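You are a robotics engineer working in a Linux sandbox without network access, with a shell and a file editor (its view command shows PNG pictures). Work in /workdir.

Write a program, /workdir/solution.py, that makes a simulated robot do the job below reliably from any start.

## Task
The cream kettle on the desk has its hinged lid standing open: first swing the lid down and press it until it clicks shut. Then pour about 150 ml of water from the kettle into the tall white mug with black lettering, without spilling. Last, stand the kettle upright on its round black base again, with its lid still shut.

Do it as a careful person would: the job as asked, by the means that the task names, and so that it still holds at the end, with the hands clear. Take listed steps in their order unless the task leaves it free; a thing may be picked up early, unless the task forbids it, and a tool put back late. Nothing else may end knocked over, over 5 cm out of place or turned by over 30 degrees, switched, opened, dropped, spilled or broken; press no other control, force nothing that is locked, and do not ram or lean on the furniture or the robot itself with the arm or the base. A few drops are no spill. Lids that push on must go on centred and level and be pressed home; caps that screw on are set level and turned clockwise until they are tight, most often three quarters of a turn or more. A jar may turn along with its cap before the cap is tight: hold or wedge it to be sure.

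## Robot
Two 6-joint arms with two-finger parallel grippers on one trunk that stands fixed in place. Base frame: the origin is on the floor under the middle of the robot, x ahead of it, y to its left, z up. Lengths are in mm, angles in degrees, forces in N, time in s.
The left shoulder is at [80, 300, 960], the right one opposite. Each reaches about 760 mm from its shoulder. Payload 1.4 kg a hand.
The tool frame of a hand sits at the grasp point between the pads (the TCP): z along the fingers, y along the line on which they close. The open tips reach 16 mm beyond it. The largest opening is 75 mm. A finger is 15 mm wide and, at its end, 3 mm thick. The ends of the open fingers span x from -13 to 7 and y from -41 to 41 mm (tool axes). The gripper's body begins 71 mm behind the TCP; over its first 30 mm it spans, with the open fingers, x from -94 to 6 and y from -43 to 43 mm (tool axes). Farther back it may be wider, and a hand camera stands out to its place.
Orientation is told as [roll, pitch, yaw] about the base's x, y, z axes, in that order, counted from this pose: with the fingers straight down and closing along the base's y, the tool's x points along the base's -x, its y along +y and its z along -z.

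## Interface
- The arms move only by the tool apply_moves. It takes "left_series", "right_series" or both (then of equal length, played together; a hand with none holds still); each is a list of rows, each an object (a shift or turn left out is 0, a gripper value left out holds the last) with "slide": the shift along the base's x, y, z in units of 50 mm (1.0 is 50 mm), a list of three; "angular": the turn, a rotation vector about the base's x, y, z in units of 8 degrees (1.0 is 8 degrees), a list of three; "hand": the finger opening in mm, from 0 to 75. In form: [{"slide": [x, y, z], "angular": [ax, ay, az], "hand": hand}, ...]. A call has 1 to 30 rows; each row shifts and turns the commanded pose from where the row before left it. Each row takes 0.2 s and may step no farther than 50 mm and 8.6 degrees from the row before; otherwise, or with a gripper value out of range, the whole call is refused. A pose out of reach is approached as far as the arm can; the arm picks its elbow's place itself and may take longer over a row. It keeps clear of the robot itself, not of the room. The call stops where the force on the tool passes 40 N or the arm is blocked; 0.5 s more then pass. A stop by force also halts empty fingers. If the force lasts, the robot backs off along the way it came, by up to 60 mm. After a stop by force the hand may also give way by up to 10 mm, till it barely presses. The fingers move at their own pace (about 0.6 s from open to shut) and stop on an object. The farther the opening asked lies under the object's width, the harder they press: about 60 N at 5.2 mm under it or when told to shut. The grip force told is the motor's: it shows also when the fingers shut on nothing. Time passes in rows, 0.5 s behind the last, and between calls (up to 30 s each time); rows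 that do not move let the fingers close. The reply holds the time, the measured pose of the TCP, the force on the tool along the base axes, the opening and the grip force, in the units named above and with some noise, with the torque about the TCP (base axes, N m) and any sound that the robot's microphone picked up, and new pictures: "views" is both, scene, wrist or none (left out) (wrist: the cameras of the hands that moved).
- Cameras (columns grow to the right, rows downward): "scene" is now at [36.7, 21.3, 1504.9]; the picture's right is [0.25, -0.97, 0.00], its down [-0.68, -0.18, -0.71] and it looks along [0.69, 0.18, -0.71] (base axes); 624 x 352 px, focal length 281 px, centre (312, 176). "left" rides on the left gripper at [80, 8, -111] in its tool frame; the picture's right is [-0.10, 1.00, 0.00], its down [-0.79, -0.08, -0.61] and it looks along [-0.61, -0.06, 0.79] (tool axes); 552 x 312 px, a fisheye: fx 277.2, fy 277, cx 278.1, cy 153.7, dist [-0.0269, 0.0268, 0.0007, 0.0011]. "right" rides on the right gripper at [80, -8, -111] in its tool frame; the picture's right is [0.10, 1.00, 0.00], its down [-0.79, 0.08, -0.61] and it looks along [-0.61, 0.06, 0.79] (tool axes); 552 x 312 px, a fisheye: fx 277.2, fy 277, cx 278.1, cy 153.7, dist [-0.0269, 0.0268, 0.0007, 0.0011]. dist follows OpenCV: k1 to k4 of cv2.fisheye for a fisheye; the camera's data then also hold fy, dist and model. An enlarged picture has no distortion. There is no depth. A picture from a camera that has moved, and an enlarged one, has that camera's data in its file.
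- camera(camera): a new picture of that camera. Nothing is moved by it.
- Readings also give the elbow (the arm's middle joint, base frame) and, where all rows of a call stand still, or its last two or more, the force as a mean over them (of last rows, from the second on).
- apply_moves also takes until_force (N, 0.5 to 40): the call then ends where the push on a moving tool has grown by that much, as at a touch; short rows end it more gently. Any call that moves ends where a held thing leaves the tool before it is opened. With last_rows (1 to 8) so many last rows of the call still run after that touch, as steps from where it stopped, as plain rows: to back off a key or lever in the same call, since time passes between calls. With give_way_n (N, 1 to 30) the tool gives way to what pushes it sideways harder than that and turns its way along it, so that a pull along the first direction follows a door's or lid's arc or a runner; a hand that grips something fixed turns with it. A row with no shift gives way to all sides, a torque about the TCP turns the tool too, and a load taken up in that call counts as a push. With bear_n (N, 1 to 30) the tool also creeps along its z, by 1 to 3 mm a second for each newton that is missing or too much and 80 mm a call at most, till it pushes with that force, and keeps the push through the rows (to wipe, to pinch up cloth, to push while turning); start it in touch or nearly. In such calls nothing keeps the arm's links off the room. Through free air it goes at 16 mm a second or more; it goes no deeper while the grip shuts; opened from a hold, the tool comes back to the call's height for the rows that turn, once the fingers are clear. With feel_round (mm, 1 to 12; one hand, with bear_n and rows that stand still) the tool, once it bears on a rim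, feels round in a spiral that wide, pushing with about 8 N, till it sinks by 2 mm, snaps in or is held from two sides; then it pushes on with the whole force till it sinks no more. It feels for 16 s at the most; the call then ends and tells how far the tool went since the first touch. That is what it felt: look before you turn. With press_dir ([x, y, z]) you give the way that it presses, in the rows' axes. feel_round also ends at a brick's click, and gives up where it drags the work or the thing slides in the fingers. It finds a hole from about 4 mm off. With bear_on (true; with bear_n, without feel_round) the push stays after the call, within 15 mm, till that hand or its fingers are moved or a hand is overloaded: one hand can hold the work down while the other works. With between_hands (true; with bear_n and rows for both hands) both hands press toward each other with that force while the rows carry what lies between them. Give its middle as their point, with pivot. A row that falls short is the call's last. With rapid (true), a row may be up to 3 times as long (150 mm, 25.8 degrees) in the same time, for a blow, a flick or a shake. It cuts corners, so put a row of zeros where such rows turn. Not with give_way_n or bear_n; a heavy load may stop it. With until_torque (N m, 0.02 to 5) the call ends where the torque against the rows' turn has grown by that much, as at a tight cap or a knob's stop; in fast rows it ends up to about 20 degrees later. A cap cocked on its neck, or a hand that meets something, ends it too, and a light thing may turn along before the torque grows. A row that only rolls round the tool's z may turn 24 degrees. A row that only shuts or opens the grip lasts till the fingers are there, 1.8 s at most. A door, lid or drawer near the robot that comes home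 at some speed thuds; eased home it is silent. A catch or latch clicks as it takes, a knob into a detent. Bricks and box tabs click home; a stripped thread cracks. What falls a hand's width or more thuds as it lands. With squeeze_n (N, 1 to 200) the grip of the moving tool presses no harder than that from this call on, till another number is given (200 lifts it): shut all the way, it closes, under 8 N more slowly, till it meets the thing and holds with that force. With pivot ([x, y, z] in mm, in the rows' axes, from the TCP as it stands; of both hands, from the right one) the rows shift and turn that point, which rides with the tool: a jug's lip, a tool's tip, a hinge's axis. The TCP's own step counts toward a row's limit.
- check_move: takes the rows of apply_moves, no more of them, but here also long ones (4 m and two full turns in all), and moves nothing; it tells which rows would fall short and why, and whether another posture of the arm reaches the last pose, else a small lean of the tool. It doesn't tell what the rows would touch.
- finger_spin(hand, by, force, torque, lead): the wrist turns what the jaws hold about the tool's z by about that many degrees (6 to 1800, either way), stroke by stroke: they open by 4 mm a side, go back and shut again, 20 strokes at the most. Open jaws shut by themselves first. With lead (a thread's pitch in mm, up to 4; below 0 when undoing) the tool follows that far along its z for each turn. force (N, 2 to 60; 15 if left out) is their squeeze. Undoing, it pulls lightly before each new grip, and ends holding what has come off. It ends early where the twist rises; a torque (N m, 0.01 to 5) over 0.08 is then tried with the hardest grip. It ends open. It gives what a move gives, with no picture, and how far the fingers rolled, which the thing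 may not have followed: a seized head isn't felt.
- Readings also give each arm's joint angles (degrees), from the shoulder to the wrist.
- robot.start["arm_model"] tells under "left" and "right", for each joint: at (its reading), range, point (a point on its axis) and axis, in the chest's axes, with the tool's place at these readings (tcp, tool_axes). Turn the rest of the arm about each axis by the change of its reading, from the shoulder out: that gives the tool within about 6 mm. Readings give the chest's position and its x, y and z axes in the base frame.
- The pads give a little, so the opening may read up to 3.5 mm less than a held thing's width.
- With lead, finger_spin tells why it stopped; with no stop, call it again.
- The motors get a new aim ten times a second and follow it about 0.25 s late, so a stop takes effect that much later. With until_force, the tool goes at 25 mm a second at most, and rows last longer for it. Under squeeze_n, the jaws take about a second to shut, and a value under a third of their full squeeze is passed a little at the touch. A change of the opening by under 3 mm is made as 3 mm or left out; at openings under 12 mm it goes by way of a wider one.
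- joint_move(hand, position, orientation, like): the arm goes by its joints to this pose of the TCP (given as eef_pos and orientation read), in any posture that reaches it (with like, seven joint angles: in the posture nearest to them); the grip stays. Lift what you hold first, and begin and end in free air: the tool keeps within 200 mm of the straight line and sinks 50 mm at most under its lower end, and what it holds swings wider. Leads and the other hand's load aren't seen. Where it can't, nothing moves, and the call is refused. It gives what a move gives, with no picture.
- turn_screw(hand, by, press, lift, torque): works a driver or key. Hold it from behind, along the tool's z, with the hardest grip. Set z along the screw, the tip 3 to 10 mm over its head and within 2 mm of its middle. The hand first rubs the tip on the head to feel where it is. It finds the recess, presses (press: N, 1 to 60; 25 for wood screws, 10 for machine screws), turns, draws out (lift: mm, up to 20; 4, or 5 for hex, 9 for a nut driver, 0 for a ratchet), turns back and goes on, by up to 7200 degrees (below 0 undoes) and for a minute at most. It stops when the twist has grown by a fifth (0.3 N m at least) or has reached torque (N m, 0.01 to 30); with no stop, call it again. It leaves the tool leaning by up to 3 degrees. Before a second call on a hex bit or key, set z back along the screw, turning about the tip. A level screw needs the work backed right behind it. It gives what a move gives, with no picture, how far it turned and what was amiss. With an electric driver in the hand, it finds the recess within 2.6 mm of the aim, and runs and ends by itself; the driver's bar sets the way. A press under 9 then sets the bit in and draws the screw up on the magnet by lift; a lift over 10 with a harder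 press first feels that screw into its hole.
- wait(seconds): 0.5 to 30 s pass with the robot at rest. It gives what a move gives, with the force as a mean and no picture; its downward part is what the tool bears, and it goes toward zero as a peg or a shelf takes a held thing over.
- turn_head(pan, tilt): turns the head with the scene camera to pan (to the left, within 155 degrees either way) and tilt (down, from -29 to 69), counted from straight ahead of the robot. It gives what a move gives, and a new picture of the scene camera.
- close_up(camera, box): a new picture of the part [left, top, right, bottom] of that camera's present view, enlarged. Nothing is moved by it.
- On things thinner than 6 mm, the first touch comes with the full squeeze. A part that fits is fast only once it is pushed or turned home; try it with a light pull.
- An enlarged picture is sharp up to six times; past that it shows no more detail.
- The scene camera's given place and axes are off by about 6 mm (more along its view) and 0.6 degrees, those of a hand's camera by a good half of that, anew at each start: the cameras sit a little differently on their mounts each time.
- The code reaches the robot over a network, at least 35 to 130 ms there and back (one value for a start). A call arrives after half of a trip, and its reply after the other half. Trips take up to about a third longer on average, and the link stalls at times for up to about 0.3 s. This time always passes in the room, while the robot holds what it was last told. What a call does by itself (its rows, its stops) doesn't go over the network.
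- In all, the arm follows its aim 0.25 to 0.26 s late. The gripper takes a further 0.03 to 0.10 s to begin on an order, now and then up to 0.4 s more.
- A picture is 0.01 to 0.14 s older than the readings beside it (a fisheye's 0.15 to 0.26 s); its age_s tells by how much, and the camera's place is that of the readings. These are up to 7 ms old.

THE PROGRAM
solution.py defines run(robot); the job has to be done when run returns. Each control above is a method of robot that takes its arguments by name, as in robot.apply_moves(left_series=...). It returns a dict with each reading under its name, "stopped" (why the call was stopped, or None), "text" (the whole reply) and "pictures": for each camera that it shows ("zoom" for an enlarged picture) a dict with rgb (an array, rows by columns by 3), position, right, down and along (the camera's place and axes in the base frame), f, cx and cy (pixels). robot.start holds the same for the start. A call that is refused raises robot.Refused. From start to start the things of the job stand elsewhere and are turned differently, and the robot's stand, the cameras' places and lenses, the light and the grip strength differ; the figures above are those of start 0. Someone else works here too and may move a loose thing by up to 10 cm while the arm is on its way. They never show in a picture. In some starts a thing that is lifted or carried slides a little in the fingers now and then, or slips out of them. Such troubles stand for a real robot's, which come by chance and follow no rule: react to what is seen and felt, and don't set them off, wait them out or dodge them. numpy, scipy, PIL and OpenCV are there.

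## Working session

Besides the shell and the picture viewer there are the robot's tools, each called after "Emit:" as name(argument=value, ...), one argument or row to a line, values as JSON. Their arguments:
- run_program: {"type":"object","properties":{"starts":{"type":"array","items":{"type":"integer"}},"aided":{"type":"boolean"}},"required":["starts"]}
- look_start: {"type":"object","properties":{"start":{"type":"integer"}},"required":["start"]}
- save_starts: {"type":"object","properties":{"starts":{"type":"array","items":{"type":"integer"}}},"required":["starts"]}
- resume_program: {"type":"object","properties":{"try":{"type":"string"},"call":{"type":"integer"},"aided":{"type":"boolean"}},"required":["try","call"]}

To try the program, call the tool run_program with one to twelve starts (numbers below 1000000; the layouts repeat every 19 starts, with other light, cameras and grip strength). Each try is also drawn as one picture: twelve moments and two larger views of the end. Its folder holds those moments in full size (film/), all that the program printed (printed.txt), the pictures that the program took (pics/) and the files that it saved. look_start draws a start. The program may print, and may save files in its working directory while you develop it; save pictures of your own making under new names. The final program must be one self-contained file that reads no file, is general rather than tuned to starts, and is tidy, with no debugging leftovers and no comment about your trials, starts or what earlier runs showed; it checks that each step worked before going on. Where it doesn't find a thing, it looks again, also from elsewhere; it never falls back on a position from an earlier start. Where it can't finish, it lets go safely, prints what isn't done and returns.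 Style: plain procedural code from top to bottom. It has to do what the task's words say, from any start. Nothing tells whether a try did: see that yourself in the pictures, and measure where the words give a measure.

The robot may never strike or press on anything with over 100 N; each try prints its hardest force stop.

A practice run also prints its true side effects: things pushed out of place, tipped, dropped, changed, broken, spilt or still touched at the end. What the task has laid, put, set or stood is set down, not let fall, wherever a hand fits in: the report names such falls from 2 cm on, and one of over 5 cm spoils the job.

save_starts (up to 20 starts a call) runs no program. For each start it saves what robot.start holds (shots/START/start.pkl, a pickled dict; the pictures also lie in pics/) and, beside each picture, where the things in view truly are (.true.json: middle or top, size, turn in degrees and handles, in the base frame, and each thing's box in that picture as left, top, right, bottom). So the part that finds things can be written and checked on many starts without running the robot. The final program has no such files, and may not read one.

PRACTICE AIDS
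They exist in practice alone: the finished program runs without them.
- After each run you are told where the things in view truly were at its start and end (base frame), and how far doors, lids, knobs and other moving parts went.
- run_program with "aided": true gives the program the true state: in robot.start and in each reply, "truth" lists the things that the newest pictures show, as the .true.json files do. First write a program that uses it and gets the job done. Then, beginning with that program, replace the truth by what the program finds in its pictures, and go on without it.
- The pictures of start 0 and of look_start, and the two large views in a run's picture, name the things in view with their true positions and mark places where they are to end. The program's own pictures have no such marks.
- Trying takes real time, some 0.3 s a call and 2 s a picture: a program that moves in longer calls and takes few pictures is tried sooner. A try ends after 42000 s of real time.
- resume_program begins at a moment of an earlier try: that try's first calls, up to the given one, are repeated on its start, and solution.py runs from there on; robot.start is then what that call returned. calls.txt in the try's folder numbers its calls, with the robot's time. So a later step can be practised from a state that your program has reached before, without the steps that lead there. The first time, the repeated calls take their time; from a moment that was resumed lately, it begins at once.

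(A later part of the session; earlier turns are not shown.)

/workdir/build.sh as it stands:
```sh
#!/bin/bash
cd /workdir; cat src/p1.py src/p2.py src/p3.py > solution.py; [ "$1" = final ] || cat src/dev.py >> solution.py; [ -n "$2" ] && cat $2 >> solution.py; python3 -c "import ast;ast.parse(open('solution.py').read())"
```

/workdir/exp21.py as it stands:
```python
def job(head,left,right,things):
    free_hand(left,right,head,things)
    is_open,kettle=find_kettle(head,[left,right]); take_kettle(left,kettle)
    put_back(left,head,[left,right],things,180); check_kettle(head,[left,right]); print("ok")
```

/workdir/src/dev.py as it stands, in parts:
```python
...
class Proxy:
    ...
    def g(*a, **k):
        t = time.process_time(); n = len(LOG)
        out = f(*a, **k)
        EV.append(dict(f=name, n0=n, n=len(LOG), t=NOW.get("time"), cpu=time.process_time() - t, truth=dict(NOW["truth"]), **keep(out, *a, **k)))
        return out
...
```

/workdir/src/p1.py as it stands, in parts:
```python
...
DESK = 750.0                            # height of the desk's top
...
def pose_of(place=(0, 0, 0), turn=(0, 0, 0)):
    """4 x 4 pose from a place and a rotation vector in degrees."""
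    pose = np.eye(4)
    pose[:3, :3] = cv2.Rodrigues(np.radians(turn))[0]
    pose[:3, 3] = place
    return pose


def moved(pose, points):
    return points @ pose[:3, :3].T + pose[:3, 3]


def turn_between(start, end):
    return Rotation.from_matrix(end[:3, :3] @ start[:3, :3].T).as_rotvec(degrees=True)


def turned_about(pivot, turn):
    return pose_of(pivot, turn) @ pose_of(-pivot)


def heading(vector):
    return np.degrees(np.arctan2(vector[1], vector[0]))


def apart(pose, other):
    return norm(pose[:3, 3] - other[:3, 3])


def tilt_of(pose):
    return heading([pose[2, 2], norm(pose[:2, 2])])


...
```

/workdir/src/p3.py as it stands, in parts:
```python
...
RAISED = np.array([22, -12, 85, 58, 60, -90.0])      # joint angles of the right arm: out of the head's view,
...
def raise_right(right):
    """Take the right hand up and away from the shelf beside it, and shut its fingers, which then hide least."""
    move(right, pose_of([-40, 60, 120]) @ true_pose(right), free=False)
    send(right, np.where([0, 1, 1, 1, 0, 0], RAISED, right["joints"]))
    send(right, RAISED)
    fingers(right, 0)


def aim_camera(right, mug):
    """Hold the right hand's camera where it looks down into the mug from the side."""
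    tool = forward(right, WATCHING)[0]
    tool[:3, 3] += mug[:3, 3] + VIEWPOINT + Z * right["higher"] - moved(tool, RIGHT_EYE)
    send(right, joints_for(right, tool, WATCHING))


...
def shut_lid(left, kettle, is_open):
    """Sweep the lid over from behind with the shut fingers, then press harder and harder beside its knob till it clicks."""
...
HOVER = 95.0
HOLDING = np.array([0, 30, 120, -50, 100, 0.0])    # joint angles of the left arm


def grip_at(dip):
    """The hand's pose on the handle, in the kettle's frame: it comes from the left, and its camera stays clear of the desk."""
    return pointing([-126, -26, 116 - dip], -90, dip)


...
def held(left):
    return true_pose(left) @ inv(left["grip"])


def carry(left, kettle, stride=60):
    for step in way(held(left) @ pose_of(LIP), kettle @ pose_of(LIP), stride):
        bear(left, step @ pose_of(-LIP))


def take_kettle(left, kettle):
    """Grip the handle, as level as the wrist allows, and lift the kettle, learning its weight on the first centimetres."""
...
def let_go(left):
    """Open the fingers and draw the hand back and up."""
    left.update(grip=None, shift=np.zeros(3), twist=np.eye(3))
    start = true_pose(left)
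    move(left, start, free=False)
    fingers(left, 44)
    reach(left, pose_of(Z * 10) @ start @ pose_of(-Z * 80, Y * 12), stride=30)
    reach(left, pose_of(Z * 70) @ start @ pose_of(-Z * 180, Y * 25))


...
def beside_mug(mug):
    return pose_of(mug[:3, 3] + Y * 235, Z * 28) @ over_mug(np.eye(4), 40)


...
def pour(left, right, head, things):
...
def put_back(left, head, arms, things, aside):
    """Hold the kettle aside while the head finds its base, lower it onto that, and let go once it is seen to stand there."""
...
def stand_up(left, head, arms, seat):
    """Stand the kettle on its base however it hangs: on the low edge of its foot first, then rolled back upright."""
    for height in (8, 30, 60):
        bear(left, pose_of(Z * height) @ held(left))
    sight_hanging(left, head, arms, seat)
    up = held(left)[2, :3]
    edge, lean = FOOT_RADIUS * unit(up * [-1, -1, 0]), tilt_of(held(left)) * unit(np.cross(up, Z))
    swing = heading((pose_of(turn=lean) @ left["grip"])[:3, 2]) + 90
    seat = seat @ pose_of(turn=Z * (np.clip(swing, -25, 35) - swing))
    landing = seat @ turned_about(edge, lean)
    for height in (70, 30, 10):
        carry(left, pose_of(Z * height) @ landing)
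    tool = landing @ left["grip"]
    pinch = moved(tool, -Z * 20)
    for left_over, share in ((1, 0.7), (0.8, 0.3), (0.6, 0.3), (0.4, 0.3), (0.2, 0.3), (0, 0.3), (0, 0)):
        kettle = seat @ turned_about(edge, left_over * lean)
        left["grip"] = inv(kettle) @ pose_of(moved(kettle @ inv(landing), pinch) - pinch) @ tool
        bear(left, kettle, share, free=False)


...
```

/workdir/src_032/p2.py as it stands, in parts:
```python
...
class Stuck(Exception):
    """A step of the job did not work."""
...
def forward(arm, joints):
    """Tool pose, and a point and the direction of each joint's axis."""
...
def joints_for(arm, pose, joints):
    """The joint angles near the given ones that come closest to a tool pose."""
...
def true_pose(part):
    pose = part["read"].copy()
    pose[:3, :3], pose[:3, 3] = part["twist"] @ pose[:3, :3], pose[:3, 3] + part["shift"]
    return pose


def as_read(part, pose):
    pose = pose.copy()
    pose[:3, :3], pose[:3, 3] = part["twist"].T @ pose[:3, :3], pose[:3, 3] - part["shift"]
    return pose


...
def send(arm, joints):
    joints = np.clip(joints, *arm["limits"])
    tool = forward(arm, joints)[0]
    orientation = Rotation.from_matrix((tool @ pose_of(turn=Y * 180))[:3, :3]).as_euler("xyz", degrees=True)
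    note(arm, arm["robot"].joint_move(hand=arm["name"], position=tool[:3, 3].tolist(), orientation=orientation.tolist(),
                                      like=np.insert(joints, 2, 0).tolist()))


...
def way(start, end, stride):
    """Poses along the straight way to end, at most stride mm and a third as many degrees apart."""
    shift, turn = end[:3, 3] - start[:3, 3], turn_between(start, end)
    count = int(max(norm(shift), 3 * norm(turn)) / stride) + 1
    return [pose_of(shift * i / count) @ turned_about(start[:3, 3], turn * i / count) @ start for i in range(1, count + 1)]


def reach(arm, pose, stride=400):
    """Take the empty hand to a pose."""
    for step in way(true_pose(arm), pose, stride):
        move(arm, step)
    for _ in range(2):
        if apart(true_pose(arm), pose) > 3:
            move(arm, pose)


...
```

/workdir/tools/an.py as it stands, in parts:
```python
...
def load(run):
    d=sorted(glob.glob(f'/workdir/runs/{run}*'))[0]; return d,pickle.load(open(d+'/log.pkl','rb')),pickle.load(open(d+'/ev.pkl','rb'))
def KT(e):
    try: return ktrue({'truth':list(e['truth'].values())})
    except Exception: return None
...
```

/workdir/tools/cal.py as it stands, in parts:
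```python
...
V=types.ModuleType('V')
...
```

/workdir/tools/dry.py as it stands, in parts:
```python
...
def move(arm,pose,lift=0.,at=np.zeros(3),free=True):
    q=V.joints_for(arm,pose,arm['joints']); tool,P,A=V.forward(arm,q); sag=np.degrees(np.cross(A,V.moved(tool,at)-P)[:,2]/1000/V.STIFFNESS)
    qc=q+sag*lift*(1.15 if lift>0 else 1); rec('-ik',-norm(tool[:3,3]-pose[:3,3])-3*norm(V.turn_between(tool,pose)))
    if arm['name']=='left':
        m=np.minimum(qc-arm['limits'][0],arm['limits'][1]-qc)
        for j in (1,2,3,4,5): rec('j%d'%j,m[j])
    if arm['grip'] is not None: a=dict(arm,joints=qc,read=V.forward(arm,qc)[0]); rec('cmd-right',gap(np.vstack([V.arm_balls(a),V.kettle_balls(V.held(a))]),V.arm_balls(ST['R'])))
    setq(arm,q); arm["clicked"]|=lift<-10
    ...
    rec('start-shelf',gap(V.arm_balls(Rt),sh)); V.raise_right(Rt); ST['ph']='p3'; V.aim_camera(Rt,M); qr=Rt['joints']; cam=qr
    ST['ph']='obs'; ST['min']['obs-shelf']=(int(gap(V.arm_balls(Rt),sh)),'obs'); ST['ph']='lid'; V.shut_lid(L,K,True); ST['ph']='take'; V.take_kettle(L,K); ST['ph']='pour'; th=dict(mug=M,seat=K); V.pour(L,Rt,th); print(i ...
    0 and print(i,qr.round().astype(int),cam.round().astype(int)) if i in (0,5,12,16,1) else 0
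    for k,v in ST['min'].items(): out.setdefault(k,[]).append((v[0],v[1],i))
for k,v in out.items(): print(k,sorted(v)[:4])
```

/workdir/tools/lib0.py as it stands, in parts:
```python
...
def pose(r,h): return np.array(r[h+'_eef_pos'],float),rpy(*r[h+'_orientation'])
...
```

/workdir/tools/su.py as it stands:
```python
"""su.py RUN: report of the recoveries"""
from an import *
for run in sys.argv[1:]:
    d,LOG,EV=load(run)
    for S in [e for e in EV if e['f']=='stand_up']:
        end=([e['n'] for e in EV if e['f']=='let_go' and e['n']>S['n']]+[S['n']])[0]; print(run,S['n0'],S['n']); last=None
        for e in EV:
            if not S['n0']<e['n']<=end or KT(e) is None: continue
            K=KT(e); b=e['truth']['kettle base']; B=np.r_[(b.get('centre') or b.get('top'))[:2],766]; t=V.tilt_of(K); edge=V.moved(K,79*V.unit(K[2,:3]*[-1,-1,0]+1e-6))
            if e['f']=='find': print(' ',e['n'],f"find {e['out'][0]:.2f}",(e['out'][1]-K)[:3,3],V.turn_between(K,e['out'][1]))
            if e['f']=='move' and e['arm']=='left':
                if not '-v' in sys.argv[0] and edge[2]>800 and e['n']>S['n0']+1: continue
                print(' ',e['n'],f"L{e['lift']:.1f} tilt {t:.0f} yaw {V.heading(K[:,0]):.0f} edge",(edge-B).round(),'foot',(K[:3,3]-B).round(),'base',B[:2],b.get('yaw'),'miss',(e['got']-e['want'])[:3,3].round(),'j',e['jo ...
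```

```bash
cd /workdir/tools; python3 - <<'E'
from an import *
d,LOG,EV=load('038_start8')
for e in EV:
    K=KT(e)
    if e['n']>=34 and e['f']=='move': print(e['n'],e['read'][:3,3].round(),'miss',(e['got']-e['want'])[:3,3].round(),f"{norm(V.turn_between(e['got'],e['want'])):.0f}",e['joints'].round(),'K',K[:2,3].round(),round(V.heading(K[:,0])))
    if e['n']>=34 and e['f']=='find': print(e['n'],e['lid'],f"{e['out'][0]:.2f}",(e['out'][1]-K)[:3,3],V.turn_between(K,e['out'][1]))
    if 8<=e['n']<=21 and e['f']=='move' and e['arm']=='left': g=inv(K)@e['read']; print(e['n'],'g',g[:3,3],V.turn_between(V.grip_at(3),g),f"tilt {V.tilt_of(K):.0f}",(V.moved(K,np.array([60,-50,0.]))-V.moved(e['got']@inv(e['grip']),np.array([60,-50,0.]))).round())
E
```

```text
8 g [-116.1   -8.1  144.8] [-29.   -9.3  45.9] tilt 34 [ -47.  -94. -100.]
10 g [-115.5   -8.6  144.7] [-28.1 -10.1  46.5] tilt 29 [-61. -89. -96.]
11 g [-111.7  -10.2  147.5] [-43.7 -24.   52.6] tilt 43 [-121.  -28. -123.]
15 g [-113.1   -8.5  149.2] [-43.  -28.5  61.9] tilt 43 [ 9. 11. -5.]
16 g [-113.2   -7.2  150.1] [-43.6 -28.   61.9] tilt 43 [ 3. 13. -6.]
17 g [-113.    -5.8  149.8] [-43.9 -27.7  61.3] tilt 43 [-4. 12. -7.]
18 g [-113.    -4.4  150.3] [-44.5 -26.8  60.8] tilt 45 [-10.  13.  -8.]
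19 g [-112.3   -3.4  149.8] [-44.5 -25.7  60.6] tilt 46 [-14.  10.  -7.]
20 g [-112.4   -3.7  149.7] [-44.6 -26.1  60.7] tilt 46 [-15.  10.  -7.]
21 g [-112.    -3.9  149.6] [-44.6 -25.4  60.6] tilt 46 [-14.  12.  -6.]
34 [335. 119. 979.] miss [ 1. -0.  3.] 0 [ 47. -26. 147.  -2. 123.  19.] K [620. 121.] 13
36 0 0.63 [-12.5  -4.6  -3. ] [   0.1    0.6 -155.8]
36 82.0 0.62 [-14.9  -5.2   2.2] [-0.4  0.4  0.6]
37 0 0.57 [-13.3  -7.2   1. ] [   1.2    0.1 -177.2]
37 82.0 0.49 [-14.4  -7.4   2. ] [   0.4   -0.  -177.1]
39 [554.  54. 964.] miss [ 2. -7. 14.] 3 [ 39.  63.  23.  80. 150.  83.] K [619. 121.] 12
40 [590.  67. 887.] miss [-181.   62.  -32.] 44 [ 34.  73.  19.  80. 140. 117.] K [627. 143.] 9
41 [591.  94. 863.] miss [-179.   90.  -56.] 40 [ 31.  73.  22.  80. 137. 117.] K [638. 169.] 8
42 [602. 100. 869.] miss [-169.   95.  -50.] 41 [ 30.  73.  20.  79. 137. 117.] K [641. 177.] 8
44 0 0.39 [12.5  5.  -5.1] [   3.1   -8.4 -165.8]
45 [587. 103. 853.] miss [-164.  125.  -80.] 38 [ 30.  73.  24.  80. 137. 117.] K [642. 178.] 8
46 [591.  99. 867.] miss [-160.  121.  -66.] 39 [ 31.  72.  23.  80. 138. 118.] K [642. 178.] 8
47 [592.  86. 881.] miss [-159.  109.  -52.] 42 [ 32.  71.  23.  79. 138. 118.] K [642. 178.] 8
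49 0 0.33 [10.9 -4.  -7.1] [   1.6   -9.6 -167. ]
50 [596. 102. 873.] miss [-203.  111.  -61.] 40 [ 30.  70.  26.  77. 138. 118.] K [642. 178.] 8
51 [592. 104. 874.] miss [-208.  113.  -60.] 39 [ 30.  70.  26.  79. 137. 118.] K [642. 178.] 8
52 [598. 101. 873.] miss [-202.  110.  -61.] 40 [ 30.  71.  24.  78. 136. 118.] K [642. 178.] 8
54 0 0.36 [10.  -3.3  0.8] [   4.8   -6.9 -166.1]
```

```bash
cd /workdir && python3 - <<'E'
def sub(path,old,new):
    s=open(path).read(); assert s.count(old)==1,(path,old,s.count(old)); open(path,'w').write(s.replace(old,new))
p2,p3='src/p2.py','src/p3.py'
sub(p2,'''    """Take the empty hand to a pose."""
''','''    """Take the empty hand to a pose."""
    if apart(forward(arm, joints_for(arm, as_read(arm, pose), arm["joints"]))[0], as_read(arm, pose)) > 60:
        raise Stuck(f"the {arm['name']} arm cannot reach where it should go")
''')
sub(p3,'''    """Open the fingers and draw the hand back and up."""''','''    """Open the fingers, draw the hand back and up, and take it out of the head's view."""''')
sub(p3,'''    reach(left, pose_of(Z * 10) @ start @ pose_of(-Z * 80, Y * 12), stride=30)
    reach(left, pose_of(Z * 70) @ start @ pose_of(-Z * 180, Y * 25))
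''','''    for step in way(start, pose_of(Z * 10) @ start @ pose_of(-Z * 80, Y * 12), 30):
        move(left, step, free=False)
    move(left, pose_of(Z * 70) @ start @ pose_of(-Z * 150, Y * 25), free=False)
    send(left, PARKED)
''')
sub(p3,'''HOLDING = np.array([0, 30, 120, -50, 100, 0.0])    # joint angles of the left arm
''','''HOLDING = np.array([0, 30, 120, -50, 100, 0.0])    # joint angles of the left arm: with the hand on the handle,
PARKED = np.array([0, -10, 130, 20, 70, 0.0])      # and clear of the desk
''')
sub(p3,'np.clip(swing, -25, 35)','np.clip(swing, -25, 50)')
sub(p3,'((1, 0.7), (0.8, 0.3), (0.6, 0.3), (0.4, 0.3), (0.2, 0.3), (0, 0.3), (0, 0))','((1, 0.6), (0.8, 0.2), (0.6, 0), (0.4, 0), (0.2, 0), (0, 0), (0, 0))')
s=open('tools/dry.py').read()
a=s.index("    ST['ph']='obs'"); b=s.index("    0 and print")
s=s[:a]+'''    ST['ph']='lid'; V.shut_lid(L,K,True); ST['ph']='take'; V.take_kettle(L,K); th=dict(mug=M,seat=K)
    if len(sys.argv)==1:
        ST['ph']='pour'; V.pour(L,Rt,None,th); ST['ph']='back'; V.put_back(L,None,None,th,180)
        if i==0: print('parked',L['read'][:3,3],L['read'][:3,2])
    else:
        al,be,more=map(float,sys.argv[1:4]); H=np.array([-124,0,116.]); ST['min']={}; ST['ph']='stand'
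        V.raise_right(Rt); g=V.pose_of(V.Z*25)@V.turned_about(H,V.Z*al)@V.turned_about(H,-V.X*be)@L['grip']
        def sh(left,head,arms,seat): V.carry(left,V.pose_of(V.Z*180)@seat@V.pose_of(turn=V.Z*-25)@V.grip_at(5)@inv(left['grip'])); left['grip']=g
        V.sight_hanging=sh; V.stand_up(L,None,None,K); K2=ST['K']=V.held(L)@V.pose_of(turn=-V.Z*more); ST['ph']='letgo'; V.let_go(L); ST['ph']='retake'; V.aim_camera(Rt,M)
        try: V.take_kettle(L,K2); print(i,round(V.heading(K2[:,0])),round(np.degrees(np.arcsin(-L['grip'][2,2]))),end='; '); ST['ph']='repour'; V.carry(L,V.beside_mug(M))
        except V.Stuck as e: print(i,e)
'''+s[b:]
s=s.replace("sorted(v)[:4]","sorted(v)[:3]")
open('tools/dry.py','w').write(s)
E
cd tools; python3 dry.py | cut -c1-150 | egrep "parked|desk|left-|trunk|arms|j3"; echo; python3 dry.py 62 45 10 | cut -c1-230; echo;  python3 dry.py -30 -35 0 | cut -c1-230
```

```text
parked [390.7 243.  944.7] [ 0.6 -0.3 -0.7]
arms [(128, 'pour', 12), (128, 'pour', 13), (131, 'pour', 1)]
desk [(18, 'take', 1), (18, 'take', 2), (18, 'take', 4)]
trunk [(156, 'pour', 16), (163, 'pour', 8), (164, 'pour', 9)]
j3 [(1, 'back', 6), (1, 'back', 12), (1, 'back', 13)]
left-kettle [(10, 'take', 16), (12, 'take', 18), (15, 'take', 0)]
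left-mug [(13, 'take', 17), (17, 'take', 5), (34, 'take', 6)]
kettle-desk [(60, 'pour', 0), (60, 'pour', 1), (60, 'pour', 2)]

0 23 3; 1 23 1; 2 23 1; 3 23 3; 4 23 1; 5 23 3; 6 23 1; 7 23 3; 8 23 3; 9 23 1; 10 23 3; 11 23 1; 12 23 1; 13 23 1; 14 23 1; 15 23 3; 16 23 5; 17 23 3; 18 23 3; -ik [(-60, 'stand', 12), (-60, 'stand', 13), (-58, 'stand', 1)]
kettle-mug [(13, 'repour', 5), (24, 'repour', 17), (31, 'repour', 9)]
kettle-desk [(99, 'stand', 0), (99, 'stand', 1), (99, 'stand', 2)]
kettle-right [(192, 'stand', 0), (192, 'stand', 3), (192, 'stand', 5)]
kettle-shelf [(164, 'repour', 12), (171, 'repour', 13), (186, 'repour', 10)]
arms [(56, 'letgo', 1), (56, 'letgo', 2), (56, 'letgo', 4)]
right-mug [(307, 'stand', 16), (309, 'stand', 8), (310, 'stand', 5)]
desk [(18, 'retake', 1), (18, 'retake', 2), (18, 'retake', 4)]
trunk [(161, 'repour', 16), (169, 'repour', 9), (171, 'repour', 4)]
right-shelf [(8, 'stand', 18), (10, 'stand', 12), (11, 'stand', 10)]
j1 [(47, 'stand', 11), (49, 'stand', 1), (49, 'stand', 2)]
j2 [(7, 'stand', 1), (7, 'stand', 2), (7, 'stand', 4)]
j3 [(5, 'retake', 0), (5, 'retake', 3), (5, 'retake', 5)]
j4 [(19, 'retake', 18), (24, 'retake', 6), (24, 'retake', 12)]
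j5 [(44, 'retake', 18), (51, 'retake', 16), (54, 'retake', 6)]
cmd-right [(133, 'stand', 4), (134, 'stand', 1), (134, 'stand', 2)]
left-mug [(-5, 'stand', 5), (10, 'stand', 17), (45, 'stand', 9)]
left-kettle [(8, 'letgo', 16), (10, 'letgo', 18), (11, 'letgo', 0)]
right-kettle [(357, 'retake', 17), (362, 'retake', 5), (367, 'retake', 2)]

0 50 3; 1 50 1; 2 50 1; 3 50 2; 4 50 1; 5 50 3; 6 50 1; 7 50 2; 8 50 3; 9 50 1; 10 50 3; 11 50 1; 12 50 1; 13 50 1; 14 50 1; 15 50 3; 16 50 7; 17 50 3; 18 50 5; -ik [(-60, 'stand', 12), (-60, 'stand', 13), (-58, 'stand', 1)]
kettle-mug [(9, 'repour', 5), (21, 'repour', 17), (27, 'repour', 9)]
kettle-desk [(99, 'stand', 0), (99, 'stand', 1), (99, 'stand', 2)]
kettle-right [(192, 'stand', 0), (192, 'stand', 3), (192, 'stand', 5)]
kettle-shelf [(164, 'repour', 12), (171, 'repour', 13), (184, 'repour', 10)]
arms [(147, 'stand', 1), (147, 'stand', 2), (147, 'stand', 4)]
right-mug [(307, 'stand', 16), (309, 'stand', 8), (310, 'stand', 5)]
desk [(18, 'retake', 1), (18, 'retake', 2), (18, 'retake', 4)]
trunk [(163, 'repour', 16), (169, 'repour', 9), (171, 'repour', 4)]
right-shelf [(8, 'stand', 18), (10, 'stand', 12), (11, 'stand', 10)]
j1 [(54, 'repour', 5), (60, 'repour', 16), (61, 'repour', 8)]
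j2 [(22, 'repour', 5), (25, 'repour', 8), (26, 'repour', 17)]
j3 [(5, 'retake', 3), (5, 'retake', 6), (5, 'retake', 7)]
j4 [(13, 'stand', 18), (18, 'stand', 16), (20, 'stand', 6)]
j5 [(57, 'letgo', 18), (65, 'letgo', 6), (65, 'letgo', 12)]
cmd-right [(136, 'stand', 1), (136, 'stand', 2), (136, 'stand', 4)]
left-mug [(8, 'retake', 17), (11, 'retake', 5), (28, 'retake', 6)]
left-kettle [(-11, 'letgo', 0), (-11, 'letgo', 1), (-11, 'letgo', 2)]
right-kettle [(340, 'retake', 17), (348, 'retake', 5), (354, 'retake', 2)]
```

```bash
cd /workdir && python3 - <<'E'
def sub(path,old,new):
    s=open(path).read(); assert s.count(old)==1,(path,old,s.count(old)); open(path,'w').write(s.replace(old,new))
p2,p3='src/p2.py','src/p3.py'
sub(p3,'''    """Take the right hand up and away from the shelf beside it, and shut its fingers, which then hide least."""
    move(right, pose_of([-40, 60, 120]) @ true_pose(right), free=False)
    send(right, np.where([0, 1, 1, 1, 0, 0], RAISED, right["joints"]))
''','''    """Take the right hand out of the head's view, first up and away from the shelf, and shut its fingers, which then hide least."""
    if right["read"][2, 3] < DESK + 350:
        move(right, pose_of([-40, 60, 120]) @ true_pose(right), free=False)
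        send(right, np.where([0, 1, 1, 1, 0, 0], RAISED, right["joints"]))
''')
sub(p3,'np.clip(swing, -25, 50)','np.clip(swing, -25, 43)')
sub(p3,'PARKED = np.array([0, -10, 130, 20, 70, 0.0])      #','PARKED = np.array([-10, -10, 130, 20, 70, 0.0])    #')
E
cd tools; python3 dry.py 62 45 10 | cut -c1-230 | egrep "retake|ik|shelf|mug|;" ; python3 mkres.py 035_start8 58 ../exp21.py
```

```text
0 16 2; 1 62 3; 2 62 3; 3 16 2; 4 62 3; 5 16 2; 6 16 1; 7 16 2; 8 16 2; 9 62 3; 10 16 2; 11 16 1; 12 16 1; 13 16 1; 14 16 1; 15 16 2; 16 16 4; 17 16 2; 18 16 2; kettle-mug [(14, 'repour', 5), (25, 'repour', 17), (38, 'repour', 6)]
kettle-shelf [(164, 'repour', 12), (171, 'repour', 13), (186, 'repour', 10)]
right-mug [(307, 'stand', 16), (309, 'stand', 8), (311, 'stand', 5)]
desk [(-198, 'retake', 1), (-198, 'retake', 2), (-198, 'retake', 4)]
right-shelf [(19, 'stand', 18), (41, 'retake', 10), (42, 'retake', 12)]
-ik [(-909, 'stand', 1), (-909, 'stand', 2), (-909, 'stand', 4)]
j4 [(12, 'retake', 18), (15, 'retake', 16), (16, 'retake', 6)]
j5 [(27, 'retake', 18), (34, 'retake', 16), (37, 'retake', 12)]
left-mug [(-57, 'letgo', 4), (-44, 'letgo', 9), (-12, 'letgo', 2)]
left-kettle [(-32, 'retake', 1), (-32, 'retake', 2), (-32, 'retake', 4)]
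right-kettle [(364, 'retake', 17), (369, 'retake', 5), (381, 'retake', 7)]
```

Emit:
resume_program(
  try="035_start8",
  call=58,
  aided=true,
)

```text
start 8: the program ran to its end; ended at 91 s after 39 calls; force stops 0; side effects: none; picture: runs/039_start8/film.png
truly, at the start (base frame, mm): kettle lid middle [578.0, 82.0, 1022.0], turned to 81.7 degrees (shut 0.0, open 82.0); kettle middle [593.0, 98.0, 864.0], turned -135.0 degrees; tall mug middle [462.0, -81.0, 813.0], turned 163.0 degrees; word block middle [453.0, -318.0, 957.0], turned -135.0 degrees; kettle switch middle [508.0, 149.0, 788.0], turned to 0.0 degrees (shut 0.0, open 14.0); sequin jar middle [516.0, -368.0, 983.0], turned -135.0 degrees; sealed sequin tube middle [516.0, -368.0, 976.0], turned -135.0 degrees; sequin jar lid middle [516.0, -368.0, 1062.0], turned -135.0 degrees; kettle base middle [615.0, 120.0, 761.0], turned -135.0 degrees; sequin jar middle [544.0, -453.0, 983.0], turned -135.0 degrees; sealed sequin tube middle [544.0, -453.0, 976.0], turned -135.0 degrees; desk top right drawer middle [566.0, 125.0, 636.0], slid to 0.0 (shut 0.0, open 330.0); sequin jar lid middle [544.0, -453.0, 1062.0], turned -135.0 degrees; paper holder middle [477.0, -534.0, 1025.0], turned -135.0 degrees; banded paper bundle middle [506.0, -503.0, 1063.0], turned -135.0 degrees; banded paper bundle middle [486.0, -523.0, 1063.0], turned -135.0 degrees
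truly, at the end (base frame, mm): kettle lid middle [612.0, 120.0, 965.0], turned to -0.0 degrees (shut 0.0, open 82.0); kettle middle [588.0, 106.0, 864.0], turned -150.0 degrees; tall mug middle [460.0, -81.0, 813.0], turned 165.0 degrees; kettle switch middle [519.0, 178.0, 788.0], turned to 0.0 degrees (shut 0.0, open 14.0); sequin jar lid middle [516.0, -368.0, 1062.0], turned -135.0 degrees; word block middle [453.0, -318.0, 957.0], turned -135.0 degrees; kettle base middle [612.0, 121.0, 761.0], turned -140.0 degrees; sealed sequin tube middle [516.0, -368.0, 976.0], turned -135.0 degrees; sequin jar middle [516.0, -368.0, 983.0], turned -135.0 degrees; sequin jar lid middle [544.0, -453.0, 1062.0], turned -135.0 degrees; banded paper bundle middle [506.0, -503.0, 1063.0], turned -135.0 degrees; sealed sequin tube middle [544.0, -453.0, 976.0], turned -135.0 degrees; sequin jar middle [544.0, -453.0, 983.0], turned -135.0 degrees; banded paper bundle middle [486.0, -523.0, 1063.0], turned -135.0 degrees; banded paper bundle middle [467.0, -543.0, 1063.0], turned -135.0 degrees
truly, parts that move: kettle lid turns from 0 (shut) to 82 (open) degrees: 81.7 at the start, -0 to 81.7 on the way, -0 at the end; kettle switch turns from 0 (shut) to 14 (open) degrees: 0 at the start, 0 to 0 on the way, 0 at the end; desk top right drawer slides from 0 (shut) to 330 (open) mm: 0 at the start, 0 to 0 on the way, 0 at the end
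e "solution.py", line 595, in take_kettle
    kettle = sight_kettle(left, kettle, shape, pointing([-130, 150, 150], -90, 35), 120, FROM_HAND)
  File "solution.py", line 448, in sight_kettle
    reach(left, kettle @ view @ pose_of([0, aside, -abs(aside)]))
    ~~~~~^^^^^^^^^^^^^^^^^^^^^^^^^^^^^^^^^^^^^^^^^^^^^^^^^^^^^^^^
  File "solution.py", line 352, in reach
    raise Stuck(f"the {arm['name']} arm cannot reach where it should go")
<run_path>.Stuck: the left arm cannot reach where it should go
```

```bash
cd /workdir/tools; python3 su.py 039_start8 | cut -c1-150
```

```text
039_start8 3 28Traceback (most recent call last):
  File "/workdir/tools/su.py", line 9, in <module>
    K=KT(e); b=e['truth']['kettle base']; B=np.r_[(b.get('centre') or b.get('top'))[:2],766]; t=V.tilt_of(K); edge=V.moved(K,79*V.unit(K[2,:3]*[-1,-1,0]+1e-6))
               ~~~~~~~~~~^^^^^^^^^^^^^^^
KeyError: 'kettle base'
```

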